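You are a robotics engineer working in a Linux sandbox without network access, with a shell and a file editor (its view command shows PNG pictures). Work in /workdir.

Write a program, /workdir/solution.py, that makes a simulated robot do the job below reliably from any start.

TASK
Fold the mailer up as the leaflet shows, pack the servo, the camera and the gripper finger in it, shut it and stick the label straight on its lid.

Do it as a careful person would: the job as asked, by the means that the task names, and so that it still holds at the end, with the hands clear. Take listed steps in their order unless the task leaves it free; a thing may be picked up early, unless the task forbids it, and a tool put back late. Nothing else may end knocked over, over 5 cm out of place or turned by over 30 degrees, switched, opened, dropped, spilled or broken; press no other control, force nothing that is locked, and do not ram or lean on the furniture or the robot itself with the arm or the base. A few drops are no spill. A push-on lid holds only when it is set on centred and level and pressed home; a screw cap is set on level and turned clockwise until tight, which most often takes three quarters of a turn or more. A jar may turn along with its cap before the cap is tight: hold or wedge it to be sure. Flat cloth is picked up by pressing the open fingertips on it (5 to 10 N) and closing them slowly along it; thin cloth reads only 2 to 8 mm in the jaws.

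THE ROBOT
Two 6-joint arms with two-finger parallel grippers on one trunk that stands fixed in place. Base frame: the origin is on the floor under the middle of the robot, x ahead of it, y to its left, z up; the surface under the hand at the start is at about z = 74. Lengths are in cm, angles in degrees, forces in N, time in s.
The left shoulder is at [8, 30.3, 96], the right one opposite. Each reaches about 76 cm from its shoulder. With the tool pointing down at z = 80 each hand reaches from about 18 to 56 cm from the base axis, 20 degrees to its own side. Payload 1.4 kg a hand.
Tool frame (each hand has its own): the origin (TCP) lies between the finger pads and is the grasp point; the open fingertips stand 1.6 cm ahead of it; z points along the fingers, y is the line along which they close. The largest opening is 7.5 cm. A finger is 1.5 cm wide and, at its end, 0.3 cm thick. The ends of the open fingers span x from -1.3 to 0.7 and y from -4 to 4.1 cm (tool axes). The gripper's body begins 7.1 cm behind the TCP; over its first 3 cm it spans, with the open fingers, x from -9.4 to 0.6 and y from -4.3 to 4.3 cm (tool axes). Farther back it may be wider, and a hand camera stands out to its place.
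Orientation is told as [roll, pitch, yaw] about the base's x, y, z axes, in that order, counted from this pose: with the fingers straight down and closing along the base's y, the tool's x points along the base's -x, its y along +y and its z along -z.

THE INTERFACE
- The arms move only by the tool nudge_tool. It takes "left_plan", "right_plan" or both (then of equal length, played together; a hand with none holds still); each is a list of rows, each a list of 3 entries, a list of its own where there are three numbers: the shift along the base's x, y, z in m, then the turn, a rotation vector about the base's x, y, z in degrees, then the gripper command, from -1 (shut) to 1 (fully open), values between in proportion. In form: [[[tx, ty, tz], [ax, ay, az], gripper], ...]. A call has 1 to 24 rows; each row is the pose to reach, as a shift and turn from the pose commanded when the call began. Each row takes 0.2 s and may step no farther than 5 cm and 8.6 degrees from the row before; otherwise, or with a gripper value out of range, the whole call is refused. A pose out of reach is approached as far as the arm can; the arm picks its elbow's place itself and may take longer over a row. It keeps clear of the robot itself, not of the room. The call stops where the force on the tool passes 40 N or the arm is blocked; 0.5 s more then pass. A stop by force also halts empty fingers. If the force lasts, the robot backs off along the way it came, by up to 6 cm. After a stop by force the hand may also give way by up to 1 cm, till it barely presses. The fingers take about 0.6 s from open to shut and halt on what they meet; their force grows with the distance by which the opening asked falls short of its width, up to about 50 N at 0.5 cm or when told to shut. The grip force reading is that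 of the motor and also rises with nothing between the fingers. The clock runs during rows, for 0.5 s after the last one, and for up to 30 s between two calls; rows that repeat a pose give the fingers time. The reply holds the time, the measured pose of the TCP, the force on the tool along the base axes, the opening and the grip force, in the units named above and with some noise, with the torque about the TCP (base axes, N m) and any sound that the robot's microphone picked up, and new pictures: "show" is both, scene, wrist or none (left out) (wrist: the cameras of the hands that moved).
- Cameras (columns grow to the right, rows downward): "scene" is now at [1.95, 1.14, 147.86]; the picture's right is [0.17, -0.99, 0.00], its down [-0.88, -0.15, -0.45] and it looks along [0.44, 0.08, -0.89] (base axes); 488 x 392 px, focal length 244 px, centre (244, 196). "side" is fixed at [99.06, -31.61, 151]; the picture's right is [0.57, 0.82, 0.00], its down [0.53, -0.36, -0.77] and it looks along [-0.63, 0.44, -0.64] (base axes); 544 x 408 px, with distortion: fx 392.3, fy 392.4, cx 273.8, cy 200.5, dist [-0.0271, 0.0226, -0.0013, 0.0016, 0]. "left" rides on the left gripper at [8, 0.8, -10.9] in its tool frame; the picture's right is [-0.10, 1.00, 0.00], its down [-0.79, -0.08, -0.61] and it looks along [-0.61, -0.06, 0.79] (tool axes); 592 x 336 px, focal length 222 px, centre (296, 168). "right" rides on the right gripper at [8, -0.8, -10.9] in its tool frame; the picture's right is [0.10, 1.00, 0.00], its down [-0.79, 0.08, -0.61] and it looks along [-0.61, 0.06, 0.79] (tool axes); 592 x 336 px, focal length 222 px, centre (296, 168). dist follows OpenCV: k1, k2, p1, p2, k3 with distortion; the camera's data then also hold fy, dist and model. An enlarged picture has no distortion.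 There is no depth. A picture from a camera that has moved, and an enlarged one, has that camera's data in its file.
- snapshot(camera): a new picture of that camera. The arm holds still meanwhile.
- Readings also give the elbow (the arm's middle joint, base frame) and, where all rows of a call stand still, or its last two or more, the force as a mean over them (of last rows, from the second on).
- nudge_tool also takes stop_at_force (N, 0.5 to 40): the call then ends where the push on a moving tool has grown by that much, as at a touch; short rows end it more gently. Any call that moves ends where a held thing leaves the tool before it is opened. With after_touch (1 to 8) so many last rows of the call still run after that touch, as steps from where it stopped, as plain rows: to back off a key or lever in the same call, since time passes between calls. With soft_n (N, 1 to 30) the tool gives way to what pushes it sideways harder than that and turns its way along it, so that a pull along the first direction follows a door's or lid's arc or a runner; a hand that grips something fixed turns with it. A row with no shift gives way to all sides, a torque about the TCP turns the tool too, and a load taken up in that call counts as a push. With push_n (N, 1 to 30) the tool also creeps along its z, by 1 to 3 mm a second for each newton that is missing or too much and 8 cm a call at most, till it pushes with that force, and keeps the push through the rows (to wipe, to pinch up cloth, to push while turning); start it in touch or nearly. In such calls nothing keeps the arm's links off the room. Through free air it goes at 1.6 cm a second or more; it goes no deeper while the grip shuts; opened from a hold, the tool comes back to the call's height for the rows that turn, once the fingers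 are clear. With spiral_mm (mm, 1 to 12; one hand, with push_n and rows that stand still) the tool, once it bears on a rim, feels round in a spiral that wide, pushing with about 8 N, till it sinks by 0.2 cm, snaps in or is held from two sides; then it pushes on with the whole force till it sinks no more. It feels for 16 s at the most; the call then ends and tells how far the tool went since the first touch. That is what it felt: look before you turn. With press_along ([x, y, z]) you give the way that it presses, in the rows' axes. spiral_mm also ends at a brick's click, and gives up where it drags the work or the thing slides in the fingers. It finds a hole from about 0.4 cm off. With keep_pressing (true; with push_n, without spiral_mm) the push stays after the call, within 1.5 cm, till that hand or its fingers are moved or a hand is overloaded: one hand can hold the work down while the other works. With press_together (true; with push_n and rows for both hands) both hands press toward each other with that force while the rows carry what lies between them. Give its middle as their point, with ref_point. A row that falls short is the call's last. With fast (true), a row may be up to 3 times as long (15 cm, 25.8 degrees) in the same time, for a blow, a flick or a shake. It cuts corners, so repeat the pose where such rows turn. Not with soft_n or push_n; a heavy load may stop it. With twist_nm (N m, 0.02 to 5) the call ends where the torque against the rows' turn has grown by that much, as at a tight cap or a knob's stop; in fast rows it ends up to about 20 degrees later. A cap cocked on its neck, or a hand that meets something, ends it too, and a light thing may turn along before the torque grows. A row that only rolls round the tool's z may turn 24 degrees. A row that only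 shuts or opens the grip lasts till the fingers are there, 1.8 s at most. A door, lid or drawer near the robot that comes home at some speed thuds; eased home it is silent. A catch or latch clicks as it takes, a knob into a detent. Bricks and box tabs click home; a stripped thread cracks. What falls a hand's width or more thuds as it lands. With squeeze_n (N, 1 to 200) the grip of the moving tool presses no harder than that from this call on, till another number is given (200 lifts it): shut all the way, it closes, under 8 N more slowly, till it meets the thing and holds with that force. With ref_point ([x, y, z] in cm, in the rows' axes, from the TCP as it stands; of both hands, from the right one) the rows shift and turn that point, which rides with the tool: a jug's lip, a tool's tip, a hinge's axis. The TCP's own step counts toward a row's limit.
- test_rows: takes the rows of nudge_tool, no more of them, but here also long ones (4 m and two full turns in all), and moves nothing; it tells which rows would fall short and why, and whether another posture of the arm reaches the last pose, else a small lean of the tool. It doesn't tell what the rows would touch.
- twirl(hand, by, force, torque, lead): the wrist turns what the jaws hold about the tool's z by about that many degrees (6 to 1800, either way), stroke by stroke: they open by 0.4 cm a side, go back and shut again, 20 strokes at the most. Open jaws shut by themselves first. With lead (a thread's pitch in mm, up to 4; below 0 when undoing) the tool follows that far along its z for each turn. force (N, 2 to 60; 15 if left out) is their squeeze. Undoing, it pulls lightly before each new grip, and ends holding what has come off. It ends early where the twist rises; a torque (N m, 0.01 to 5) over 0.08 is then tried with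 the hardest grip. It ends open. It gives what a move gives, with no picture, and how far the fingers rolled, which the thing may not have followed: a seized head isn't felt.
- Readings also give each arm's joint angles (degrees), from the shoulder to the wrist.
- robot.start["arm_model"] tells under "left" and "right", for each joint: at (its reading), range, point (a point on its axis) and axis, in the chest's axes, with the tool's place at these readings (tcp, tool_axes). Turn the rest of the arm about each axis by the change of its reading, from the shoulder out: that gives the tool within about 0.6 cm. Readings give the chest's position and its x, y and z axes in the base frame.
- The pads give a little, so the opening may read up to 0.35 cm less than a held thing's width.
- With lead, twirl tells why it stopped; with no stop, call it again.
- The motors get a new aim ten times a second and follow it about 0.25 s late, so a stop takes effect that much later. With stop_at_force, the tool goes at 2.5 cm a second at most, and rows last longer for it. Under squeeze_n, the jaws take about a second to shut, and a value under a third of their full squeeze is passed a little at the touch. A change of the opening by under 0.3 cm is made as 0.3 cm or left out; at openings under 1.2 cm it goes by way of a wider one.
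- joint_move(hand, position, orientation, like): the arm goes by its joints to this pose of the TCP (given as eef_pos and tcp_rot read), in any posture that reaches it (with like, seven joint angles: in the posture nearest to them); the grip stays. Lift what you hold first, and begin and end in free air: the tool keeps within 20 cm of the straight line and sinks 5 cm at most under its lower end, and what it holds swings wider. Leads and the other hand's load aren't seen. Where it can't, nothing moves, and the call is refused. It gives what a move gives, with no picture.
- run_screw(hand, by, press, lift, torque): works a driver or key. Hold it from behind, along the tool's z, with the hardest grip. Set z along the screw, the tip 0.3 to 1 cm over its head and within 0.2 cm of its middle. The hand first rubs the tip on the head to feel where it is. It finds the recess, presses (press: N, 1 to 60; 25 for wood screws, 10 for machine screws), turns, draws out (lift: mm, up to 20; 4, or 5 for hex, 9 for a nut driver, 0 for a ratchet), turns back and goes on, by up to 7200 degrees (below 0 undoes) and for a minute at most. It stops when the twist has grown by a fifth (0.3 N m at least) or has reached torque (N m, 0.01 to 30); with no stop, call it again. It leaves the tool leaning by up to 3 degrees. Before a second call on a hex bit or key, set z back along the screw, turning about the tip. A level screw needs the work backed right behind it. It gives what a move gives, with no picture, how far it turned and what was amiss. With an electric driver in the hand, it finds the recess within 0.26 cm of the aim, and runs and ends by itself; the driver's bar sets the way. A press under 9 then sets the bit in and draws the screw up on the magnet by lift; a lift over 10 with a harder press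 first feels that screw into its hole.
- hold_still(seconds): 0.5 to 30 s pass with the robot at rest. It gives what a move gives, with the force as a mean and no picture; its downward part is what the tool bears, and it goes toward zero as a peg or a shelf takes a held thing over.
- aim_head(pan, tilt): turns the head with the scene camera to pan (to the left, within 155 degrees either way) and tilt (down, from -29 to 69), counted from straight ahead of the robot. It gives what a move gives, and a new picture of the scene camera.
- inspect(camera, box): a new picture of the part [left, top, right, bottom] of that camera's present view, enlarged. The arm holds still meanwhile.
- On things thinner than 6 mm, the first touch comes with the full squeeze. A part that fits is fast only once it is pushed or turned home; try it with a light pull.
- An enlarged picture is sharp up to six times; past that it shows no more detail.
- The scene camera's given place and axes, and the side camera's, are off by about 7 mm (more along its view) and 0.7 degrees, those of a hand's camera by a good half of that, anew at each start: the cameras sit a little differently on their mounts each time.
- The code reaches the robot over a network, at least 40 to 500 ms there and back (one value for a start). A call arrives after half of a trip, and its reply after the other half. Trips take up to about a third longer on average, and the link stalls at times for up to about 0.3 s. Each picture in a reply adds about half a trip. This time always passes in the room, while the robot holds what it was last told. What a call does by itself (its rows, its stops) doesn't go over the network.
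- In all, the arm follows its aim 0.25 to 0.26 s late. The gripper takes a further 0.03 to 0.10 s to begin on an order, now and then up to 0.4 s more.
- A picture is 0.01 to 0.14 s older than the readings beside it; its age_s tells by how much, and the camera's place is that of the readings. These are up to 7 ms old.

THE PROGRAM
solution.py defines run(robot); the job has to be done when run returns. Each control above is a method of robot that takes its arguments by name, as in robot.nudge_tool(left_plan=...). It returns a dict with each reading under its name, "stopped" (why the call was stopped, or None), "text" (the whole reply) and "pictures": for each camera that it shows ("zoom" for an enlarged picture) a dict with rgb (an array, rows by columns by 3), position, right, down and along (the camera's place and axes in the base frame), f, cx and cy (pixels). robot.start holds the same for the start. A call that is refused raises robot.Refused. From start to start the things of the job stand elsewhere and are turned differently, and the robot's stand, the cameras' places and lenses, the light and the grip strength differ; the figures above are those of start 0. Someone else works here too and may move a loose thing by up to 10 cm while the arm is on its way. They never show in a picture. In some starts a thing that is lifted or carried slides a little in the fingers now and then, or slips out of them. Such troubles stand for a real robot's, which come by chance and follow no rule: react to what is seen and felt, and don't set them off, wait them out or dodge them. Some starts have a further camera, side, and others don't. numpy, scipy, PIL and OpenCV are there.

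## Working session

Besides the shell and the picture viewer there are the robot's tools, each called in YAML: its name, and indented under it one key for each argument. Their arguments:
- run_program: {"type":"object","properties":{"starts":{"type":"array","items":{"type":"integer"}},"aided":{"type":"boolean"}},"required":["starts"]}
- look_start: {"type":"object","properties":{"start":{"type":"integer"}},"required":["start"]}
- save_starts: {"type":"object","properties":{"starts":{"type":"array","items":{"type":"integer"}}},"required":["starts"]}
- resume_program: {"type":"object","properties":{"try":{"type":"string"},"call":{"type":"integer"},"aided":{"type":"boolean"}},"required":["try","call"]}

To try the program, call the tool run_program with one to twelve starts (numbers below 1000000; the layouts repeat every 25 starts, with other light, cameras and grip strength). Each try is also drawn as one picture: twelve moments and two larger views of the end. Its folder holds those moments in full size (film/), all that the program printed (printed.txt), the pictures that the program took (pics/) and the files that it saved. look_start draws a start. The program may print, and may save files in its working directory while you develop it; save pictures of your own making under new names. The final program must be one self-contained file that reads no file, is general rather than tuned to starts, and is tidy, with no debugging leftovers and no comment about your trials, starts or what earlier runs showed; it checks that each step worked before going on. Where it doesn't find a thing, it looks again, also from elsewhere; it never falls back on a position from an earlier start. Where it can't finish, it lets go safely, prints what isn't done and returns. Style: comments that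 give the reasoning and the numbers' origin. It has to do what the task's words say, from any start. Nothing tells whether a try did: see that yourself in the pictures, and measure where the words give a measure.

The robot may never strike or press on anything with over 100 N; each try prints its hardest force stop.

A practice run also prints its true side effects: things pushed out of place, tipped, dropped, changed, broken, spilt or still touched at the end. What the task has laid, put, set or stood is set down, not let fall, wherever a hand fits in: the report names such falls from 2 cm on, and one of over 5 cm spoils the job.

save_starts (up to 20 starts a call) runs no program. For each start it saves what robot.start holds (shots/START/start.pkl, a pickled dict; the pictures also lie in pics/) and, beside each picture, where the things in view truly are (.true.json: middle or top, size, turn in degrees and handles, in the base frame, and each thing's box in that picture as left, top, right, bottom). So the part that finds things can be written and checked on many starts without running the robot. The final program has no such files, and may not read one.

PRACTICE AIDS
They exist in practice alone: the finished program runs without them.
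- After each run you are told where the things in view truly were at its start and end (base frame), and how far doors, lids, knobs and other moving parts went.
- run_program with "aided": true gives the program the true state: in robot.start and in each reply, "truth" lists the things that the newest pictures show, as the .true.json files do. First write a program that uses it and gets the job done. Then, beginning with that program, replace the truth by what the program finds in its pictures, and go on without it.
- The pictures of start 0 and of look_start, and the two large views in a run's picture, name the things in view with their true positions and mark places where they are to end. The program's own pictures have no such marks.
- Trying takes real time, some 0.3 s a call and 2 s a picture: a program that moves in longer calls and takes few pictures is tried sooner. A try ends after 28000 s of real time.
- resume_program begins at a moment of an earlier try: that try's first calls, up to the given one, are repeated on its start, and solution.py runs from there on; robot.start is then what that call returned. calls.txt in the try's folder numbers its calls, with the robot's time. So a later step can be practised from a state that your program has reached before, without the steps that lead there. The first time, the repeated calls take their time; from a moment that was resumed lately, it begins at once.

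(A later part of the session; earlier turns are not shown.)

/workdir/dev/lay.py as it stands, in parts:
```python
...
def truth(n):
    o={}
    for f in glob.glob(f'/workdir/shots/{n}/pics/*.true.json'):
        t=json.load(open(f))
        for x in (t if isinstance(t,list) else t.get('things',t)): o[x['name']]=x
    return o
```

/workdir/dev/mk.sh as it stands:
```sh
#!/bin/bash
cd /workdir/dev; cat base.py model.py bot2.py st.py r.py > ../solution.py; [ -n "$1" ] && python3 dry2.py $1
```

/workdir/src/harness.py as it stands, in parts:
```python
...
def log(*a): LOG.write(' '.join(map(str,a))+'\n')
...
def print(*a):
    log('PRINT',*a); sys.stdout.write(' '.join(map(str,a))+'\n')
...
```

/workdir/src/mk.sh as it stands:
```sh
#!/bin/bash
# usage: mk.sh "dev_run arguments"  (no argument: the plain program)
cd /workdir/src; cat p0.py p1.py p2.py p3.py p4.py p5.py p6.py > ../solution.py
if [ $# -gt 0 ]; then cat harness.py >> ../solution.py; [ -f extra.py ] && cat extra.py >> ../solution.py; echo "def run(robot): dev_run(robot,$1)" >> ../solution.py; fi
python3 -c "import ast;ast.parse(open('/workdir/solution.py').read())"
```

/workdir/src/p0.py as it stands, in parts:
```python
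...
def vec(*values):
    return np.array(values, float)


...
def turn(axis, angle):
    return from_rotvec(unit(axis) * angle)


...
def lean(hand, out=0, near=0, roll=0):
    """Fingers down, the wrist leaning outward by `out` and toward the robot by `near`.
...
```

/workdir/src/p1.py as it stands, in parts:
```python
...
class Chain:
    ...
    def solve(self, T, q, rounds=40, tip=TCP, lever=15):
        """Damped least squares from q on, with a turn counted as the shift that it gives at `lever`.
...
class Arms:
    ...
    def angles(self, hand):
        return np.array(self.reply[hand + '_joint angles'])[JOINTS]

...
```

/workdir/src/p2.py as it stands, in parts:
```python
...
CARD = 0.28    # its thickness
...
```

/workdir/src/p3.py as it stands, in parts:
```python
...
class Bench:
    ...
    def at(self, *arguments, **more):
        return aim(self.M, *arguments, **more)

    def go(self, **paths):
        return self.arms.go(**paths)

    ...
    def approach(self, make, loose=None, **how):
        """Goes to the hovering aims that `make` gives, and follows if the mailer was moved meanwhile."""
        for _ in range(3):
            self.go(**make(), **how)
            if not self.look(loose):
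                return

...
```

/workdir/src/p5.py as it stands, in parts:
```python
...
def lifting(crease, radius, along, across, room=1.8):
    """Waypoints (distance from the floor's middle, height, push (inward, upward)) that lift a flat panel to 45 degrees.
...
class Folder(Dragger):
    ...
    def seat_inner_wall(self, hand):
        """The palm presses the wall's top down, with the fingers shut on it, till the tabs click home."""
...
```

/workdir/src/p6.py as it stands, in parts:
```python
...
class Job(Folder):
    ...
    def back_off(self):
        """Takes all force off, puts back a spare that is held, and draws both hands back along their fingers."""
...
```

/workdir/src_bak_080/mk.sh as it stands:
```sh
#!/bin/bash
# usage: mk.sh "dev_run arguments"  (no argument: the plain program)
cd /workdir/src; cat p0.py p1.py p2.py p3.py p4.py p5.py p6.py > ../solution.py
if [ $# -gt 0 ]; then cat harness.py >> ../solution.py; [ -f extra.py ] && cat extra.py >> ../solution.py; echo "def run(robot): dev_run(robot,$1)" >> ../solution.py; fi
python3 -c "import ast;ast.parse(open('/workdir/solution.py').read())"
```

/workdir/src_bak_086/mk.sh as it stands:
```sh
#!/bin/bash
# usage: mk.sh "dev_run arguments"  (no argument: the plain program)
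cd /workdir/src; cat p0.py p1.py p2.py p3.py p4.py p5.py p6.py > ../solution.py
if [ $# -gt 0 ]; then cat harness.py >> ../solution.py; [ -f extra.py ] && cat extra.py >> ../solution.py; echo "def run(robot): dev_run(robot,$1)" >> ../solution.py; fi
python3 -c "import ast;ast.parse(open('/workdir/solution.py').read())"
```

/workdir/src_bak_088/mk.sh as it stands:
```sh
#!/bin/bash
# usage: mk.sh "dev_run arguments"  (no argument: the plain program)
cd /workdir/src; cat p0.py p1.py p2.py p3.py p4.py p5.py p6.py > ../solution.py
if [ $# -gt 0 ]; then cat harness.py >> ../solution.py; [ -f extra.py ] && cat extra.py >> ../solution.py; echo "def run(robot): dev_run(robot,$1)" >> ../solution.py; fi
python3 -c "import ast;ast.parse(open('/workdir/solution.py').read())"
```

```bash
cd /workdir/runs; ls -d 09* 088*; for d in 095_* 098_*; do echo == $d; cut -c1-220 $d/log.txt | head -60; done
```

```text
088_start152
088_start155
088_start158
088_start160
088_start161
088_start163
088_start164
088_start165
088_start166
088_start167
088_start171
088_start172
090_start161
091_start166
092_start166
093_start166
094_start165
095_start166
096_start166
097_start166
098_start161
== 095_start166
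RESUME ('088_start166', (4, 0), 'front', 5) 0.09999999999999432
=== special 20:18:21
edge 29.5
99   l[-3.7,2.9,10.1] e[0.2,-0.1,0.1] F[-1,-3,0] g00 r[2.1,-12.9,12.1] e[-0.1,0.1,0.1] F[2,-2,0] g3.01  MAI(46.0,1.9,0.2,-91) SER(41.4,41.0,0.9,12) CAM(35.5,33.7,0.9,-150) GRI(53.7,34.1,0.9,-50) LAB(56.3,-36.9,7.5,-120) 
100 LOOK [ 45.4   1.8 -90.6] err [-0.6 -0.1  0.4] n 141  {'F': 0}
101   l[-3.9,2.7,1.4] e[0,-0.3,-0.1] F[1,0,0] g00 r[2.3,-14.3,1.1] e[0.1,-0.1,-0.1] F[0,-1,0] g3.01  
102   l[-4.3,2.5,0] e[-0.4,-0.5,-0.3] F[0,0,18] g00  
103   l[-4.2,2.5,0] e[-0.4,-0.5,-0.3] F[0,-1,17] g00 r[2.3,-14.4,0.3] e[0.1,-0.2,0.3] F[0,0,6] g2.99  
106   l[-4.1,2.4,-0.1] e[-0.2,-0.6,-0.3] F[0,2,17] g00 r[2.4,-13.3,0.3] e[0.2,-0.3,0.3] F[2,-4,4] g3.01  
107   l[-4.0,2.1,-0.1] e[-0.1,-0.9,-0.4] F[1,3,17] g00 r[2.2,-12.3,0.4] e[0,0.5,0.4] F[-1,-5,5] g3.06  
108   l[-3.9,1.8,-0.2] e[0,-1.2,-0.5] F[0,7,18] g00 r[2.4,-12.0,0.5] e[0.2,0.8,0.5] F[3,-14,5] g3.10  
110   l[-3.9,1.8,-0.2] e[-0.1,-1.2,-0.5] F[0,7,17] g00 r[2.4,-12.0,0.5] e[0.2,0.8,0.5] F[1,-13,5] g3.12  
111   l[-4.0,1.9,-0.2] e[-0.1,-1.1,-0.5] F[-1,8,17] g00 r[2.6,-11.7,0.6] e[0.4,1.1,0.6] F[2,-11,1] g3.10  
F 0.6
112   l[-4.1,1.9,-0.2] e[-0.2,-1.1,-0.5] F[-1,7,16] g00 r[2.8,-11.4,0.7] e[0.6,1.4,0.5] F[3,-12,-1] g3.10 a[3,-1,0]  MAI(46.6,1.9,0.1,-89) 
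F 1.0
114   l[-4.1,1.9,-0.2] e[-0.3,-1.1,-0.5] F[1,6,16] g00 r[2.8,-11.2,0.9] e[0.6,1.6,0.4] F[0,-9,-1] g3.10 a[3,-2,0]  
F 1.8
115   l[-4.1,1.9,-0.2] e[-0.3,-1.1,-0.5] F[0,7,16] g00 r[2.8,-11.2,0.9] e[0.6,1.6,0.2] F[0,-9,-1] g3.10 a[3,-2,0]  
F 1.8
117   l[-4.1,1.9,-0.2] e[-0.3,-1.1,-0.5] F[-1,7,17] g00 r[2.9,-11.2,1.0] e[0.7,1.5,0] F[3,-11,0] g3.10 a[3,-2,0]  F=3 
F 3.3
118   l[-4.1,1.9,-0.2] e[-0.3,-1.1,-0.5] F[-1,6,17] g00 r[2.8,-11.2,1.2] e[0.6,1.5,-0.2] F[2,-10,-1] g3.10 a[3,-2,0]  
F 4.4
=== end 20:19:12
== 098_start161
RESUME ('088_start161', (7, 0), None, 9) 0.0
=== 7,0 folding the left back ear call 184 t 0 20:29:15
185 LOOK [ 39.   -3.9 -92.3] err [-0.1  0.2 -0.3] n 164  
186   l[-16.0,-2.0,13.9] e[0,0,-0.1] F[-1,-2,0] g1.99 r[16.0,-2.1,14.0] e[0,-0.1,0] F[-1,-2,0] g2.02  MAI(39.1,-4.1,0.1,-92) SER(40.6,30.1,0.9,180) CAM(52.6,21.8,0.9,-1) GRI(37.0,38.7,0.9,13) LAB(37.0,-49.2,7.5,-83) Rfe=
187   l[-17.4,9.4,11.1] e[0.1,0.4,0.1] F[1,1,0] g3.00 r[9.2,4.8,12.1] e[0.2,-0.2,0.1] F[1,-3,0] g00  
188 LOOK [ 39.   -3.9 -92.2] err [-0.1  0.2 -0.2] n 255  {'Lbe': 0}
189   l[-16.7,9.0,1.4] e[0.1,0,0.1] F[-1,-1,0] g3.00 r[2.5,4.9,1.6] e[0,-0.1,0.1] F[1,0,0] g00  
190   r[3.0,4.6,0.2] e[0.5,-0.4,-0.1] F[2,-2,22] g00  
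192   l[-9.0,8.4,3.8] e[4.5,-0.6,-0.4] F[0,0,-1] g3.00 a[-1,-8,-2] r[2.7,4.5,0.3] e[0.2,-0.5,0] F[7,0,19] g00  
193   l[-17.0,8.7,3.2] e[0,-0.3,-0.2] F[1,3,-1] g3.00 r[2.9,4.6,0.2] e[0.4,-0.4,-0.1] F[2,-1,20] g00  
195   l[-13.6,8.8,3.6] e[-0.2,-0.2,-0.5] F[-8,0,3] g3.04 r[2.8,4.5,0.2] e[0.3,-0.5,0] F[6,1,22] g00  Lbe=36 
196   l[-17.0,8.9,3.3] e[0,-0.1,-0.1] F[2,2,-1] g3.00 r[2.9,4.6,0.2] e[0.4,-0.4,-0.1] F[2,-1,22] g00  Lbe=14 
197   l[-16.4,9.1,0.3] e[0.1,0.1,0] F[-1,0,1] g00 r[2.8,4.6,0.3] e[0.3,-0.4,0] F[1,0,11] g00  
198   l[-12.1,9.0,4.2] e[-0.3,0,0.5] F[-3,-2,2] g00 r[2.8,4.6,0.3] e[0.3,-0.4,0] F[3,-1,10] g00  Lbe=62 
199   l[-5.0,9.1,1.1] e[0.3,0.1,-0.2] F[0,0,3] g00 r[2.8,4.6,0.3] e[0.3,-0.4,0] F[0,3,11] g00  Lbe=172 
200   l[-10.8,8.9,4.1] e[-0.1,-0.1,-0.3] F[1,4,0] g00 r[2.8,4.6,0.3] e[0.3,-0.4,0] F[2,-1,11] g00  Lbe=92 
201   l[-20.1,9.0,11.9] e[-0.1,0,-0.2] F[1,1,0] g00 r[12.2,2.8,12.1] e[0.2,-0.2,0.1] F[-1,0,0] g00  
202 LOOK [ 39.1  -3.9 -92.4] err [-0.   0.2  0.6] n 279  {'Lbe': 91}
=== 8,0 folding the right back ear call 202 t 406 20:30:43
203 LOOK [ 39.1  -3.9 -92.4] err [-0.   0.2  0.6] n 279  
204   l[-15.9,-2.1,14.0] e[0.1,-0.1,0] F[1,2,0] g1.99 r[16.1,-2.0,14.0] e[0.1,0,0] F[-1,1,-1] g1.99  
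205   l[-9.0,5.0,12.0] e[0,0,0] F[-2,-3,0] g00 r[17.4,8.8,11.1] e[-0.1,-0.2,0.1] F[-1,-3,-1] g3.00  
206 LOOK [ 39.1  -3.9 -92.4] err [-0.   0.2  0.6] n 264  {'Rbe': 1}
207   l[-2.3,4.8,1.6] e[0.2,-0.2,0.1] F[-1,-1,2] g00 r[16.8,8.9,1.3] e[0,-0.1,0.1] F[0,1,0] g3.00  
208   l[-2.7,4.6,0.1] e[-0.2,-0.4,-0.2] F[-1,-1,19] g00  
210   l[-2.4,4.6,0.1] e[0.1,-0.4,-0.1] F[-7,-1,18] g00 r[13.9,8.8,3.4] e[0.5,-0.2,-0.7] F[10,0,5] g3.08  Rbe=34 
211   l[-2.7,4.6,0] e[-0.2,-0.4,-0.3] F[-1,-1,20] g00 r[17.0,8.8,3.2] e[0,-0.2,-0.1] F[0,0,1] g3.00  Rbe=13 
212   l[-2.6,4.7,0.3] e[-0.1,-0.3,0] F[-1,0,11] g00 r[16.5,8.8,0.2] e[0,-0.2,0] F[0,-1,0] g00  
213   l[-2.5,4.7,0.3] e[0,-0.3,0] F[-2,0,11] g00 r[12.3,8.9,4.1] e[0.5,-0.1,0.5] F[2,0,0] g00  Rbe=62 
214   l[-2.6,4.7,0.3] e[-0.1,-0.3,0] F[-1,0,11] g00 r[5.2,9.1,1.1] e[-0.1,0.1,-0.2] F[1,-1,1] g00  Rbe=172 
215   l[-2.6,4.7,0.3] e[-0.1,-0.3,0] F[-1,-1,11] g00 r[10.9,8.8,4.2] e[0.1,-0.2,-0.1] F[0,-1,-1] g00  Rbe=92 
216   l[-12.1,2.8,11.7] e[-0.1,-0.2,-0.3] F[0,0,0] g00 r[20,8.8,11.9] e[0,-0.2,-0.1] F[0,2,0] g00  
217 LOOK [ 39.1  -3.9 -92.3] err [-0.   0.2  0.7] n 280  {'Rbe': 92}
=== end call 217 t 441 20:31:48
STATE Rfe=92 Lfe=93 F=76 Li=36 Lt=1 Lo=0 Ro=0 Rt=1 Ri=36 Lbe=92 Rbe=91 Lw=0 B=0 lid=-0 Rw=0
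```

```bash
cd /workdir/runs; for d in 088_*; do echo == $d; grep -E "FAILED|PRINT|=== end" $d/log.txt | cut -c1-160; done; cd ../src; diff <(sed -n '/def raise_front_wall/,/def clamp/p' ../src_bak_088/p5.py) /dev/null | cut -c3-
```

```text
== 088_start152
FAILED Stopped('a move ended early: stopped in row 3 (left hand): the force on the tool passed its limit at 40 N (the readings are from after the stop); the com
FAILED Failed('the front stands at only 4 degrees')
=== end call 489 t 904 19:18:13
== 088_start155
FAILED Failed('the front stands at only 2 degrees')
FAILED Failed('the front stands at only 1 degrees')
=== end call 452 t 921 19:18:21
== 088_start158
FAILED Failed("the left wall's tabs did not click home")
FAILED Failed('the right hand has no card between its fingers')
FAILED Failed('the right hand has no card between its fingers')
== 088_start160
FAILED Failed('the right hand is held up')
FAILED Failed("the right wall's tabs did not click home")
=== end call 512 t 886 19:21:05
== 088_start161
FAILED Stopped('a move ended early: stopped in row 12 (left hand): the arm was blocked (hand on something outside); the commanded pose is now the measured one')
FAILED Stopped('a move ended early: stopped in row 12 (left hand): the arm was blocked (hand on something outside); the commanded pose is now the measured one')
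FAILED Failed('the left back ear stands at only -0 degrees')
FAILED Failed('the left back ear stands at only -0 degrees')
FAILED Failed('the left back ear stands at only -0 degrees')
== 088_start163
FAILED Stopped('a move ended early: out of reach')
=== end call 458 t 807 19:14:19
== 088_start164
FAILED Stopped('a move ended early: stopped in row 12 (left hand): the arm was blocked (hand on something outside); the commanded pose is now the measured one')
=== end call 422 t 741 19:12:40
== 088_start165
FAILED Failed("the right wall's tabs did not click home")
FAILED Stopped("a move ended early: stopped in row 9 (left hand): the arm was blocked (arm near the robot's body); the commanded pose is now the measured one")
FAILED Stopped('a move ended early: stopped in row 12 (left hand): the arm was blocked (forearm on something outside); the commanded pose is now the measured on
== 088_start166
FAILED Failed('the front stands at only 2 degrees')
FAILED Stopped('a move ended early: stopped in row 12 (left hand): the arm was blocked (hand on something outside); the commanded pose is now the measured one')
FAILED Stopped('a move ended early: stopped in row 12 (left hand): the arm was blocked (hand on something outside); the commanded pose is now the measured one')
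== 088_start167
FAILED Stopped('a move ended early: stopped in row 12 (left hand): the arm was blocked (hand on something outside); the commanded pose is now the measured one')
FAILED Stopped('a move ended early: stopped in row 12 (left hand): the arm was blocked (hand on something outside); the commanded pose is now the measured one')
FAILED Stopped('a move ended early: stopped in row 12 (left hand): the arm was blocked (hand on something outside); the commanded pose is now the measured one')
== 088_start171
=== end call 470 t 802 19:16:32
== 088_start172
FAILED Failed('the front stands at only 2 degrees')
FAILED Failed('the right hand is held up')
FAILED Failed('the mailer is not where it was')
FAILED Failed('the mailer is not where it was')
45d0
    def raise_front_wall(self):
        """The left hand presses the floor down; the right one lifts the front wall and bends it far over."""
        def holder(z=CARD, push=0):
            return self.holder('left', 2.5 + 0.25 * far, 3, z, push)

        def edge(v, z, push=(0, 0), gap=2):
            R = lean('right', 0, 7, 90)
            return self.at([2.2, v, z], R, gap, [0, *push], vec(0, -np.sign(R[1, 1]) * gap / 2, 1.6))

        def arc(angle):
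            return edge(-6.15 - 6.65 * cos(angle), 6.8 * sin(angle),
                        (np.interp(angle, [0, 15, 25], [14, 14, 11]), np.interp(angle, [0, 10, 20], [-1, 0.5, 1])))

        def behind(angle, push):
            normal = vec(0, sin(angle), cos(angle))
            point = vec(np.interp(angle, [60, 110], [2.2, 4.5]), -6.15 - 5.6 * cos(angle), 0.14 + 5.6 * sin(angle))
            R = lean('right', np.interp(angle, [60, 110], [0, 25]), np.interp(angle, [60, 150], [7, 3]), 90)
            return self.at(point - 0.45 * normal, R, 0, push * normal)

        def against(path, **how):
            self.against('right', path, holder(push=20), **how)

        loose, far = {'front': (0, 90)}, max(0, self.M[0, 3] - 40)
        self.approach(lambda: dict(left=[holder(10)], right=[edge(-13, 12)]), loose)
        if self.folds['front'] < 60:
            self.go(left=holder(1.5), right=[edge(-14.2, 8), edge(-14.2, 1.2)])
            self.go(left=[holder(push=2), holder(push=20)], right=edge(-14.2, 0, (0, -2.5)), step=0.5, ramp=3)
            if self.folds['front'] < 15:
                against([edge(-13, 0, (2, -2.5)), edge(-12.8, 0, (14, -2))], step=0.5, ramp=1.5)
                against([arc(a) for a in range(3, 25, 3)], step=0.5)
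                against([edge(-12.8, 2.2, (1, 0)), edge(-14.2, 2)], step=1, ramp=3)
            # The wall now stands a centimetre off the table, and the fingers take it lower down.
            against([edge(-13.8, 2, gap=0), edge(-13.7, 0, (0, -1), 0)], step=1)
            against([edge(-13, 0, (3, -1), 0), edge(-12.7, 0.9, (5, 0.5), 0), edge(-11.7, 2.5, (4.5, 1.5), 0),
                     edge(-10.4, 3.8, (4, 1.5), 0)], step=0.7)
            against([behind(a, np.interp(a, [65, 135, 150], [3.3, 4.5, 9])) for a in (65, 90, 115, 135, 148)],
                    step=1.2, hold=2)
            against([behind(a, f) for a, f in ((135, 3), (110, 1.5), (85, 0), (65, 0))], step=2)
            self.folds['front'] = 78
        self.go(right=self.at([9, -10, 12], lean('right', 20, 5, 90), 0), left=[holder(), holder(10)], ramp=5)
        self.look(loose)
        self.check_bent(60, 'front')
        self.folds['front'] = 78

    def clamp(self, hand, gap, push=(0, 0, 0)):
```

```bash
cd /workdir/src; cat > extra.py <<'EOF'
def seat_right(job): job.seat_inner_wall('right')
def seat_left(job): job.seat_inner_wall('left')
def front(self):
    P=self.arms.robot
    def variant(out,near,H,stepped,yaw=0,hu=-0.3,hout=38,u=2.1):
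        def holder(z=CARD, push=0): return self.holder('left', hu, 3, z, push, out=hout)
        def edge(reach, z, push=(0, 0), gap=3):
            R = turn(Z,yaw) @ lean('right', out, near, 90)
            return self.at([u, -reach, z], R, gap, [0, *push], vec(0, -np.sign(R[1, 1]) * gap / 2, 1.6))
        def against(ws, **how): self.against('right', [edge(*w) for w in ws], holder(push=17), 0.57, **how)
        log('#### variant',out,near,H,stepped,yaw,hu,hout,u)
        self.approach(lambda: dict(left=self.holder('left', 3, 3, 10), right=edge(13.5, 12)), {'front': (0, 90)})
        self.go(left=holder(1.5), right=[edge(14.2, z) for z in (8, 1.2)])
        self.go(left=[holder(push=2), holder(push=17)], step=0.5, ramp=3)
        way=lifting(6.15, 6.65, H, 5, 1.3)[:18]
        parts=[way[:3],way[3:4],way[4:6],way[6:9],way[9:11],way[11:13],way[13:15],way[15:]] if stepped else [way]
        for part in parts:
            against(part, step=0.5, ramp=1.5)
            log('      F',P.truth['mailer front wall']['now'])
        against([(13.2, 1.4, (2, 0)), (14.2, 1.4)], step=1, ramp=3)
        self.go(left=holder(), ramp=5)
    variant(12,13,13,True)
    variant(0,14,13,False,hu=3.85,hout=30)
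    variant(12,13,13,False,yaw=10)
    variant(12,20,13,False)
    variant(12,13,9,False)
    variant(12,6,13,False)
EOF
./mk.sh "resume=[('088_start166',(4,0),'front',5)],tries=1"; python3 -c "
import sys; sys.path.insert(0,'/workdir'); import os; os.chdir('/tmp'); import solution; print(len(solution.lifting(6.15,6.65,13,5,1.3))); [print(w) for w in solution.lifting(6.15,6.65,13,5,1.3)[:18]]"
```

```text
29
(14.100000000000001, 1.2)
(14.100000000000001, 0, (0, -3))
(13.100000000000001, 0, (2, -3))
(12.8, 0, (13, -4))
(12.8, 0, (13, -3))
(12.8, 0, (13, -2))
(12.8, 0, (13, -2))
(12.8, 0, (13, -1.3))
(12.8, 0, (13, -0.6))
(12.8, 0.0, (13.0, 0.0))
(12.798987172790003, 0.11954898409539207, (13.001136538182601, -0.048337052406758674))
(12.795948999676988, 0.23906155241213164, (13.004544857213425, -0.09676816176854985))
(12.790886406117917, 0.35850130026416527, (13.010221071225324, -0.1453873232540338))
(12.7795002693253, 0.5374448057357379, (13.02297282616911, -0.21887395842643487))
(12.763570604199018, 0.7160199733834264, (13.040779421860039, -0.29331084887063086))
(12.735282657131442, 0.9533357415764483, (13.07230360929765, -0.39458164285003616))
(12.698971557531184, 1.1894900170184728, (13.112586820706795, -0.49884103643400834))
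(12.654681544879809, 1.4241950821016516, (13.161443861291815, -0.6068214076298593))
```

resume_program:
  try: "088_start166"
  call: 98
  aided: true

```text
start 166: the program ran to its end; ended at 237 s after 29 calls; force stops 0; side effects: none; picture: runs/099_start166/film.png
truly, at the start (base frame, cm): mailer middle [47.6, -10.9, 74.1], turned -113.0 degrees; servo middle [41.4, 41.0, 74.9], turned 12.0 degrees; mailer inside top [48.0, -11.1, 74.3], turned -113.0 degrees; camera middle [39.4, 15.8, 74.9], turned 131.0 degrees; gripper finger middle [53.7, 34.1, 74.9], turned -50.0 degrees; label middle [56.3, -36.9, 81.5], turned -120.0 degrees; mailer right inner wall middle [39.7, -30.0, 74.1], turned to 0.0 degrees (shut 90.0, open 0.0); mailer right wall top middle [41.1, -26.6, 74.1], turned to 0.0 degrees (shut 90.0, open 0.0); mailer left front ear middle [43.6, 4.0, 74.1], turned to -0.0 degrees (shut 90.0, open 0.0); mailer right outer wall middle [42.5, -23.1, 74.1], turned to 0.0 degrees (shut 90.0, open 0.0); mailer right front ear middle [34.2, -18.6, 74.1], turned to -0.0 degrees (shut 90.0, open 0.0); mailer right back ear middle [51.6, -25.8, 74.1], turned to 0.0 degrees (shut 90.0, open 0.0); mailer front wall middle [38.8, -7.3, 74.1], turned to 0.0 degrees (shut 90.0, open 0.0); label feeder middle [60.0, -39.0, 77.7], turned -120.0 degrees; mailer left wall top middle [54.1, 4.8, 74.1], turned to 0.0 degrees (shut 90.0, open 0.0); mailer left inner wall middle [55.6, 8.2, 74.1], turned to 0.0 degrees (shut 90.0, open 0.0)
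truly, at the end (base frame, cm): mailer middle [46.8, 1.7, 74.2], turned -88.0 degrees; servo middle [41.4, 41.0, 74.9], turned 12.0 degrees; mailer inside top [47.2, 1.7, 74.3], turned -88.0 degrees; camera middle [35.5, 33.7, 74.9], turned -150.0 degrees; gripper finger middle [53.7, 34.1, 74.9], turned -50.0 degrees; label middle [56.3, -36.9, 81.5], turned -120.0 degrees; mailer front wall middle [37.3, 1.4, 74.2], turned to 0.4 degrees (shut 90.0, open 0.0); mailer back wall middle [56.4, 1.9, 74.2], turned to -0.0 degrees (shut 90.0, open 0.0); mailer right front ear middle [37.7, -10.8, 74.2], turned to 0.2 degrees (shut 90.0, open 0.0); mailer left outer wall middle [46.5, 14.9, 74.2], turned to 0.4 degrees (shut 90.0, open 0.0); mailer left back ear middle [55.9, 14.2, 74.2], turned to 0.3 degrees (shut 90.0, open 0.0); mailer right outer wall middle [47.2, -11.6, 74.2], turned to 1.0 degrees (shut 90.0, open 0.0); mailer right back ear middle [56.6, -10.3, 74.2], turned to 0.3 degrees (shut 90.0, open 0.0); mailer left front ear middle [37.1, 13.7, 74.2], turned to 0.2 degrees (shut 90.0, open 0.0); mailer left wall top middle [46.4, 18.7, 74.2], turned to 0.7 degrees (shut 90.0, open 0.0); mailer lid middle [65.8, 2.2, 74.1], turned to 0.0 degrees (shut 90.0, open 0.0)
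truly, parts that move: mailer right inner wall turns from 90 (shut) to 0 (open) degrees: 0 at the start, 0 to 50.5 on the way, 50.5 at the end; mailer right wall top turns from 90 (shut) to 0 (open) degrees: 0 at the start, 0 to 1.3 on the way, 1.3 at the end; mailer left front ear turns from 90 (shut) to 0 (open) degrees: -0 at the start, -0 to 0.2 on the way, 0.2 at the end; mailer right outer wall turns from 90 (shut) to 0 (open) degrees: 0 at the start, 0 to 1.6 on the way, 1 at the end; mailer right front ear turns from 90 (shut) to 0 (open) degrees: -0 at the start, -0 to 0.2 on the way, 0.2 at the end; mailer right back ear turns from 90 (shut) to 0 (open) degrees: 0 at the start, 0 to 0.3 on the way, 0.3 at the end; mailer front wall turns from 90 (shut) to 0 (open) degrees: 0 at the start, 0 to 4.5 on the way, 0.4 at the end; mailer left wall top turns from 90 (shut) to 0 (open) degrees: 0 at the start, 0 to 1.2 on the way, 0.7 at the end
```

```bash
cd /workdir/runs; cut -c1-200 099_start166/log.txt
```

```text
RESUME ('088_start166', (4, 0), 'front', 5) 0.09999999999999432
=== special 20:34:34
#### variant 12 13 13 True 0 -0.3 38 2.1
99   l[-2.9,3.0,10] e[0.1,0,0] F[-1,-3,0] g00 r[2.1,-13.4,12.1] e[0,0.1,0.1] F[-2,0,0] g3.01  MAI(46.0,1.9,0.2,-91) SER(41.4,41.0,0.9,12) CAM(35.5,33.7,0.9,-150) GRI(53.7,34.1,0.9,-50) LAB(56.3,-36.9,
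100 LOOK [ 45.4   1.8 -90.6] err [-0.6 -0.1  0.4] n 156  {'F': 0}
101   l[0.1,2.8,1.4] e[-0.2,-0.2,-0.1] F[1,0,0] g00 r[2.3,-14.2,1.2] e[0.2,0,0] F[1,-1,0] g3.01  
102   l[-0.1,2.5,0] e[-0.4,-0.5,-0.3] F[0,0,18] g00  
103   l[0,2.4,0] e[-0.3,-0.6,-0.3] F[-2,2,19] g00 r[2.8,-14.1,0.3] e[0.7,-1.0,0.3] F[1,-5,6] g3.02  
      F 0.1
104   l[0,1.9,-0.3] e[-0.3,-1.1,-0.5] F[-2,6,18] g00 r[2.7,-12.1,0.4] e[0.6,0.7,0.4] F[3,-13,8] g3.10  
      F 0.0
105   l[0.1,1.9,-0.2] e[-0.2,-1.1,-0.5] F[-1,7,18] g00 r[2.7,-12.1,0.5] e[0.6,0.7,0.5] F[2,-13,6] g3.10  
      F 0.0
106   l[0.1,1.9,-0.2] e[-0.2,-1.1,-0.5] F[0,6,17] g00 r[2.7,-12.1,0.5] e[0.6,0.7,0.5] F[2,-14,4] g3.10  
      F 0.0
107   l[0.1,1.9,-0.2] e[-0.2,-1.1,-0.5] F[-1,7,17] g00 r[2.7,-12.0,0.6] e[0.6,0.8,0.4] F[2,-13,1] g3.12  
      F 0.0
108   l[0.1,1.9,-0.2] e[-0.2,-1.1,-0.5] F[-2,7,18] g00 r[2.6,-12.0,0.6] e[0.5,0.8,0.3] F[1,-12,-1] g3.10  
      F 0.1
109   l[0.1,1.9,-0.2] e[-0.2,-1.1,-0.5] F[-2,7,17] g00 r[2.6,-12.0,0.7] e[0.5,0.8,0] F[2,-12,-1] g3.10  
      F 0.1
110   l[0.1,1.9,-0.2] e[-0.2,-1.1,-0.5] F[-1,7,17] g00 r[2.7,-12.0,1.0] e[0.6,0.7,-0.4] F[1,-11,-1] g3.10  F=3 
      F 3.2
111   l[0,2.5,0] e[-0.3,-0.5,-0.3] F[-2,0,18] g00 r[2.0,-13.9,1.3] e[-0.1,0.3,-0.1] F[0,0,1] g3.01  F=1 
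112   l[0.4,2.6,0.7] e[0.1,-0.4,0.4] F[0,0,0] g00  
#### variant 0 14 13 False 0 3.85 30 2.1
113   l[-3.2,2.9,9.9] e[-0.2,-0.1,-0.1] F[1,0,-2] g00 r[2.1,-13.3,12.0] e[0,0.2,0] F[1,0,-1] g3.01  
114 LOOK [ 45.5   1.7 -90.5] err [-0.6 -0.  -0.5] n 141  {'F': 1}
115   l[-3.9,2.8,1.5] e[-0.1,-0.2,0] F[0,-1,1] g00 r[2.0,-14.3,1.1] e[-0.1,-0.1,-0.1] F[2,-1,1] g3.01  
116   l[-4.2,2.6,-0.1] e[-0.3,-0.4,-0.3] F[-1,-1,18] g00  
118   l[-4.0,2.0,-0.2] e[-0.2,-1.0,-0.5] F[0,8,18] g00 r[2.7,-11.4,1.2] e[0.6,1.2,-0.3] F[1,-11,-2] g3.10  MAI(46.6,1.7,0.1,-89) F=4 
      F 4.5
119   l[-4.2,2.6,-0.1] e[-0.4,-0.4,-0.3] F[0,0,18] g00 r[2.1,-13.9,1.2] e[0,0.3,-0.2] F[-1,1,-1] g3.01  F=0 
120   l[-3.9,2.7,0.6] e[-0.1,-0.3,0.3] F[-1,0,1] g00  
#### variant 12 13 13 False 10 -0.3 38 2.1
121   l[-2.9,2.8,10] e[0.1,-0.2,0] F[0,2,-1] g00 r[2.1,-13.5,11.8] e[0,0,-0.2] F[-1,0,0] g3.01  
122 LOOK [ 46.    1.7 -88.6] err [-0.6 -0.   0.4] n 149  {'F': 1}
123   l[0.2,3.0,1.7] e[-0.1,0,0.2] F[0,-1,0] g00 r[2.2,-14.3,1.2] e[0.1,-0.1,0] F[0,0,1] g3.01  
124   l[0,2.5,-0.1] e[-0.3,-0.5,-0.3] F[-1,1,19] g00  
127   l[0.5,2.6,0.8] e[0,0,0] F[-1,0,0] g00 r[2.2,-11.3,0.8] e[0,0,0] F[-1,1,0] g3.01  stopped in row 24 (right hand): the arm was blocked (hand on something outside); the commanded pose is now the
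^^^^^^^^^^^^^^^^^^^^^^^^^^^^^^^^
  File "solution.py", line 1396, in against
    self.go(**{hand: path, OTHER[hand]: leaning}, **how)
    ~~~~~~~^^^^^^^^^^^^^^^^^^^^^^^^^^^^^^^^^^^^^^^^^^^^^
  File "solution.py", line 2159, in _go
    try: return Bench.go(self,**k)
                ~~~~~~~~^^^^^^^^^^
  File "solution.py", line 887, in go
    return self.arms.go(**paths)
           ~~~~~~~~~~~~^^^^^^^^^
  File "solution.py", line 362, in go
    raise (Dropped if 'held thing left' in stop else Stopped)(f'a move ended early: {stop}')
<run_path>.Stopped: a move ended early: stopped in row 24 (right hand): the arm was blocked (hand on something outside); the commanded pose is now the measured one

=== end 20:36:08
```

```bash
cd /workdir/runs; for d in 096_* 097_*; do echo == $d; cut -c1-170 $d/log.txt | head -16; done; grep -n -i "block" 099_start166/calls.txt | head; tail -5 099_start166/calls.txt | cut -c1-300
```

```text
== 096_start166
RESUME ('088_start166', (4, 0), None, 5) 0.09999999999999432
=== 4,0 raising the front wall call 98 t 0 20:23:04
101   l[-3.1,1.3,10] e[0,0,0] F[0,0,-1] g00 r[7.7,-6.9,11.7] e[0,0,0] F[-1,1,0] g3.01  MAI(46.0,1.9,0.2,-91) SER(41.4,41.0,0.9,12) CAM(35.5,33.7,0.9,-150) GRI(53.7,34.1,0
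FAILED Stopped('a move ended early: out of reach')

PRINT STOP Stopped('a move ended early: out of reach')
STATE Rfe=0 B=-0 Lo=0 F=0 Ro=2 Lbe=0 Ri=50 Lt=1 Rt=1 Lfe=0
== 097_start166
RESUME ('088_start166', (4, 0), None, 5) 0.09999999999999432
=== 4,0 raising the front wall call 98 t 0 20:25:31
99   l[-3.0,2.9,10] e[0,-0.1,0] F[-1,-2,0] g00 r[2.2,-13.5,12.1] e[0.1,0,0.1] F[-3,1,0] g3.01  MAI(46.0,1.9,0.2,-91) SER(41.4,41.0,0.9,12) CAM(35.5,33.7,0.9,-150) GRI(53.
100 LOOK [ 45.4   1.8 -90.6] err [-0.6 -0.1  0.4] n 154  {'F': 0}
101   l[0.1,2.8,1.3] e[-0.2,-0.2,-0.2] F[1,0,0] g00 r[2.3,-14.2,1.2] e[0.2,0,0] F[0,-1,0] g3.01  
102   l[-0.1,2.4,0] e[-0.4,-0.6,-0.3] F[0,0,18] g00  
104   l[0,1.5,-0.2] e[-0.3,-1.5,-0.5] F[0,5,18] g00 a[-4,1,0] r[1.5,-3.6,7.6] e[-0.6,7.2,2.7] F[1,-1,0] g3.01 a[15,3,-4]  
105   l[-0.1,2.1,-0.1] e[-0.4,-0.9,-0.4] F[-2,1,19] g00 r[2.1,-14.1,3.9] e[0,0.1,0.1] F[-2,1,-1] g3.01  
106   l[0.5,2.5,0.7] e[0.2,-0.5,0.4] F[-1,-2,1] g00  
107   l[-3.1,3.0,9.8] e[-0.1,0,-0.2] F[1,1,-1] g00 r[1.9,-13.4,12.1] e[-0.2,0.1,0.1] F[-2,0,-1] g3.01  
108 LOOK [ 45.2   1.8 -90.5] err [-0.6  0.   0.5] n 153  {'F': 1}
109   l[0.2,2.9,1.4] e[-0.1,-0.1,-0.1] F[-1,-1,1] g00 r[2.3,-14.2,1.2] e[0.2,0,0] F[0,0,1] g3.01  
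110   l[0,2.6,-0.1] e[-0.3,-0.4,-0.4] F[0,-2,17] g00  
112   l[0,1.4,-0.2] e[-0.3,-1.6,-0.5] F[-1,7,18] g00 a[-3,1,0] r[1.4,-3.2,7.4] e[-0.7,7.7,2.6] F[1,-1,0] g3.01 a[16,3,-4]  MAI(45.4,1.8,0.1,-90) 
113   l[-0.1,2.0,-0.1] e[-0.4,-1.0,-0.3] F[-2,-1,18] g00 r[2.2,-14.0,3.7] e[0.1,0.2,-0.1] F[-1,1,0] g3.01  
114   l[0.4,2.6,0.7] e[0.1,-0.4,0.4] F[-2,1,2] g00  
123 226.6 s nudge_tool
124 228.9 s nudge_tool
125 234.9 s nudge_tool
126 235.8 s joint_move
127 236.7 s joint_move
```

```bash
cd /workdir/src; cat > extra.py <<'EOF'
def seat_right(job): job.seat_inner_wall('right')
def seat_left(job): job.seat_inner_wall('left')
def front(self):
    P=self.arms.robot
    def variant(out,near,H,cuts,yaw=0,hu=-0.3,hout=38,u=2.1):
      try:
        def holder(z=CARD, push=0): return self.holder('left', hu, 3, z, push, out=hout)
        def edge(reach, z, push=(0, 0), gap=3):
            R = turn(Z,yaw) @ lean('right', out, near, 90)
            return self.at([u, -reach, z], R, gap, [0, *push], vec(0, -np.sign(R[1, 1]) * gap / 2, 1.6))
        def against(ws, **how): self.against('right', [edge(*w) for w in ws], holder(push=17), 0.57, **how)
        log('#### variant',out,near,H,cuts,yaw,hu,hout,u)
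        self.approach(lambda: dict(left=self.holder('left', 3, 3, 10), right=edge(13.5, 12)), {'front': (0, 90)})
        self.go(left=holder(1.5), right=[edge(14.2, z) for z in (8, 1.2)])
        self.go(left=[holder(push=2), holder(push=17)], step=0.5, ramp=3)
        way=lifting(6.15, 6.65, H, 5, 1.3)
        for a,b in zip([0]+cuts,cuts):
            against(way[a:b], step=0.5, ramp=1.5)
            q=self.arms.model['right'].solve(self.arms.sent['right'],self.arms.angles('right'))[0]
            log('      F',P.truth['mailer front wall']['now'],'lag',q-self.arms.angles('right'),'q',self.arms.angles('right'))
        against([(13.2, 1.4, (2, 0)), (14.2, 1.4)], step=1, ramp=3)
        self.go(left=holder(), ramp=5)
      except Failed as e:
        log('FAILED',e); self.back_off()
    variant(12,13,13,[18])
    variant(12,13,13,[4,18])
    variant(12,20,11,[18])
    variant(12,6,11,[18])
    variant(12,13,9,[18])
    variant(12,13,11,[18],yaw=-10)
    variant(12,13,11,[18],yaw=10)
    variant(12,13,13,[4,18,20,22,24,26,29])
EOF
./mk.sh "resume=[('088_start166',(4,0),'front',5)],tries=1"
```

```text
(no output)
```

resume_program:
  try: "088_start166"
  call: 98
  aided: true

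```text
start 166: the program ran to its end; ended at 324 s after 70 calls; force stops 0; side effects: none; picture: runs/100_start166/film.png
truly, at the start (base frame, cm): mailer middle [47.6, -10.9, 74.1], turned -113.0 degrees; servo middle [41.4, 41.0, 74.9], turned 12.0 degrees; mailer inside top [48.0, -11.1, 74.3], turned -113.0 degrees; camera middle [39.4, 15.8, 74.9], turned 131.0 degrees; gripper finger middle [53.7, 34.1, 74.9], turned -50.0 degrees; label middle [56.3, -36.9, 81.5], turned -120.0 degrees; mailer right inner wall middle [39.7, -30.0, 74.1], turned to 0.0 degrees (shut 90.0, open 0.0); mailer right wall top middle [41.1, -26.6, 74.1], turned to 0.0 degrees (shut 90.0, open 0.0); mailer left front ear middle [43.6, 4.0, 74.1], turned to -0.0 degrees (shut 90.0, open 0.0); mailer right outer wall middle [42.5, -23.1, 74.1], turned to 0.0 degrees (shut 90.0, open 0.0); mailer right front ear middle [34.2, -18.6, 74.1], turned to -0.0 degrees (shut 90.0, open 0.0); mailer right back ear middle [51.6, -25.8, 74.1], turned to 0.0 degrees (shut 90.0, open 0.0); mailer front wall middle [38.8, -7.3, 74.1], turned to 0.0 degrees (shut 90.0, open 0.0); label feeder middle [60.0, -39.0, 77.7], turned -120.0 degrees; mailer left wall top middle [54.1, 4.8, 74.1], turned to 0.0 degrees (shut 90.0, open 0.0); mailer left inner wall middle [55.6, 8.2, 74.1], turned to 0.0 degrees (shut 90.0, open 0.0)
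truly, at the end (base frame, cm): mailer middle [46.3, 1.0, 74.1], turned -90.0 degrees; servo middle [41.4, 41.0, 74.9], turned 12.0 degrees; mailer inside top [46.7, 1.0, 74.3], turned -90.0 degrees; camera middle [35.5, 33.7, 74.9], turned -150.0 degrees; gripper finger middle [53.7, 34.1, 74.9], turned -50.0 degrees; label middle [56.3, -36.9, 81.5], turned -120.0 degrees; mailer left inner wall middle [46.3, 21.0, 76.2], turned to 37.0 degrees (shut 90.0, open 0.0); mailer right inner wall middle [46.4, -18.3, 76.9], turned to 49.9 degrees (shut 90.0, open 0.0); mailer left front ear middle [36.9, 13.3, 74.2], turned to 0.1 degrees (shut 90.0, open 0.0); mailer right front ear middle [36.9, -11.2, 74.2], turned to 0.3 degrees (shut 90.0, open 0.0); mailer left wall top middle [46.3, 18.0, 74.2], turned to 0.9 degrees (shut 90.0, open 0.0); mailer right wall top middle [46.4, -15.9, 74.3], turned to 1.0 degrees (shut 90.0, open 0.0); mailer left outer wall middle [46.3, 14.3, 74.2], turned to 0.1 degrees (shut 90.0, open 0.0); label feeder middle [60.0, -39.0, 77.7], turned -120.0 degrees; mailer right outer wall middle [46.4, -12.2, 74.2], turned to 1.1 degrees (shut 90.0, open 0.0)
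truly, parts that move: mailer right inner wall turns from 90 (shut) to 0 (open) degrees: 0 at the start, 0 to 50.5 on the way, 49.9 at the end; mailer right wall top turns from 90 (shut) to 0 (open) degrees: 0 at the start, 0 to 1.3 on the way, 1 at the end; mailer left front ear turns from 90 (shut) to 0 (open) degrees: -0 at the start, -0 to 0.1 on the way, 0.1 at the end; mailer right outer wall turns from 90 (shut) to 0 (open) degrees: 0 at the start, 0 to 1.5 on the way, 1.1 at the end; mailer right front ear turns from 90 (shut) to 0 (open) degrees: -0 at the start, -0 to 0.3 on the way, 0.3 at the end; mailer right back ear turns from 90 (shut) to 0 (open) degrees: 0 at the start, 0 to 0.3 on the way, 0.2 at the end; mailer front wall turns from 90 (shut) to 0 (open) degrees: 0 at the start, 0 to 5.1 on the way, 0.5 at the end; mailer left wall top turns from 90 (shut) to 0 (open) degrees: 0 at the start, 0 to 1.2 on the way, 0.9 at the end
```

```bash
cd /workdir/runs; grep -vE "g3.01  $|g00  $|LOOK" 100_start166/log.txt | cut -c1-200
```

```text
RESUME ('088_start166', (4, 0), 'front', 5) 0.09999999999999432
=== special 20:37:50
#### variant 12 13 13 [18] 0 -0.3 38 2.1
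99   l[-3.0,2.9,10] e[0,-0.1,0] F[-1,0,0] g00 r[2.3,-13.6,12.0] e[0.2,-0.1,0] F[-1,0,0] g3.01  MAI(46.0,1.9,0.2,-91) SER(41.4,41.0,0.9,12) CAM(35.5,33.7,0.9,-150) GRI(53.7,34.1,0.9,-50) LAB(56.3,-36.9
104   l[0.1,1.9,-0.2] e[-0.2,-1.1,-0.5] F[-2,7,18] g00 r[2.7,-12.0,1.1] e[0.6,0.7,-0.4] F[1,-12,-3] g3.10  F=3 
      F 3.2 lag [ -2.5  -2.3  -2.9 -10.3   8.4  -3.3] q [ 52.6  35.7 109.3  14.3  94.1 -37.5]
#### variant 12 13 13 [4, 18] 0 -0.3 38 2.1
111   l[0.2,2.0,-0.2] e[-0.1,-1.0,-0.5] F[-1,7,16] g00 r[2.4,-12.1,0.4] e[0.3,0.7,0.4] F[1,-12,6] g3.10  F=0 
      F 0.0 lag [ -2.6   0.9  -1.8 -10.9   8.1  -3.1] q [ 52.7  36.4 109.9  12.6  93.7 -37.6]
112   l[0.2,2.1,-0.2] e[-0.1,-0.9,-0.5] F[-1,7,17] g00 r[2.4,-12.0,1.1] e[0.3,0.7,-0.4] F[1,-12,-2] g3.10  F=3 
      F 3.3 lag [-2.7 -2.4 -2.9 -9.8  8.7 -3.5] q [ 52.6  35.6 109.7  13.5  93.7 -37.6]
113   l[0.1,2.6,0] e[-0.2,-0.4,-0.3] F[-1,2,18] g00 r[2.2,-13.9,1.2] e[0.1,0.3,-0.2] F[-1,1,-1] g3.01  F=0 
#### variant 12 20 11 [18] 0 -0.3 38 2.1
120   l[0.1,2.0,-0.2] e[-0.2,-1.0,-0.5] F[-1,7,17] g00 r[2.6,-12.0,1.3] e[0.5,0.6,-0.2] F[1,-10,-1] g3.09  F=5 
      F 5.1 lag [-2.1 -2.  -2.5 -8.1  7.  -2.8] q [ 55.1  33.2 115.3   6.7  99.9 -37.2]
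121   l[0,2.5,-0.1] e[-0.3,-0.5,-0.3] F[-1,0,18] g00 r[2.2,-14.1,1.3] e[0.1,0.1,-0.1] F[0,0,0] g3.01  F=1 
122   l[0.4,2.6,0.8] e[0.1,-0.4,0.5] F[-1,-3,0] g00  MAI(46.2,1.5,0.1,-90) 
#### variant 12 6 11 [18] 0 -0.3 38 2.1
128   l[0.1,2.0,-0.2] e[-0.2,-1.0,-0.5] F[-1,6,17] g00 r[2.5,-12.0,1.1] e[0.4,0.6,-0.3] F[0,-10,-2] g3.10  F=4 
      F 4.4 lag [-2.3 -2.3 -2.6 -9.6  7.  -2.9] q [ 49.6  38.  104.   21.4  87.5 -39.6]
129   l[0,2.5,0] e[-0.3,-0.5,-0.3] F[-2,1,18] g00 r[2.1,-14.1,1.4] e[0,0.1,0] F[1,0,-1] g3.01  F=1 
#### variant 12 13 9 [18] 0 -0.3 38 2.1
136   l[0.1,2.0,-0.2] e[-0.2,-1.0,-0.5] F[0,5,19] g00 r[2.5,-12.1,1.0] e[0.4,0.5,-0.4] F[0,-8,-3] g3.07  F=4 
      F 3.8 lag [-1.8 -2.4 -2.  -7.8  5.8 -2.5] q [ 51.9  35.2 110.2  14.1  93.1 -38.7]
137   l[0.1,2.5,-0.1] e[-0.2,-0.5,-0.4] F[-2,0,18] g00 r[2.0,-14.2,1.3] e[-0.1,0,-0.1] F[-2,1,-1] g3.01  F=1 
#### variant 12 13 11 [18] -10 -0.3 38 2.1
144   l[0.1,2.1,-0.2] e[-0.2,-0.9,-0.5] F[-2,5,19] g00 r[0.4,-5.8,4.6] e[-1.7,6.9,3.2] F[-1,-1,0] g3.01 a[14,4,-3]  
      F 0.0 lag [-0.1 -0.6  0.3 -1.2  0.9 -0.4] q [ 50.   34.1 106.2   7.2 102.4 -31.4]
#### variant 12 13 11 [18] 10 -0.3 38 2.1
150   l[0.1,2.6,-0.1] e[-0.2,-0.4,-0.3] F[-1,-1,18] g00  MAI(46.3,1.1,0.1,-90) 
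152   l[0.2,2.1,-0.2] e[-0.1,-0.9,-0.5] F[0,7,17] g00 r[2.5,-12.2,1.1] e[0.4,0.5,-0.3] F[1,-11,-1] g3.10  F=4 
      F 4.1 lag [-2.2 -2.3 -2.5 -9.5  7.2 -3.2] q [ 51.2  34.1 112.   13.1  89.9 -49. ]
153   l[0.1,2.7,0] e[-0.2,-0.3,-0.3] F[0,0,18] g00 r[2.1,-14.0,1.3] e[0,0.2,-0.1] F[-1,2,-1] g3.01  F=1 
#### variant 12 13 13 [4, 18, 20, 22, 24, 26, 29] 0 -0.3 38 2.1
161   l[0.5,2.7,0.8] e[0,0,0] F[0,2,-1] g00 r[2.4,-11.2,0.9] e[0,0,0] F[1,0,0] g3.01  stopped in row 15 (left hand): the arm was blocked; the commanded pose is now the measured one
FAILED a move ended early: stopped in row 15 (left hand): the arm was blocked; the commanded pose is now the measured one
162   l[1.0,2.6,1.1] e[0.5,0,0.3] F[0,1,2] g1.18  
163   r[2.3,-11.3,0.8] e[-0.1,0,0] F[0,-1,3] g4.19  
164   l[-2.7,2.3,4.6] e[-0.1,-0.1,-0.1] F[1,2,-2] g1.20  
165   l[-2.7,2.5,10.6] e[-0.1,0,0] F[-1,-2,0] g1.20  
166   r[3.2,-12.2,5.6] e[-0.2,0.1,0] F[-1,1,-1] g4.19  
167   r[3.3,-12.4,11.6] e[0,0,0] F[0,0,0] g4.19  
168   l[-37.0,-20.5,26.1] e[0.1,0.1,0.1] F[0,0,0] g00 r[38.8,-20.7,25.6] e[-0.2,0.1,-0.4] F[-1,-1,-2] g00  Ri=50 
=== end 20:41:41
```

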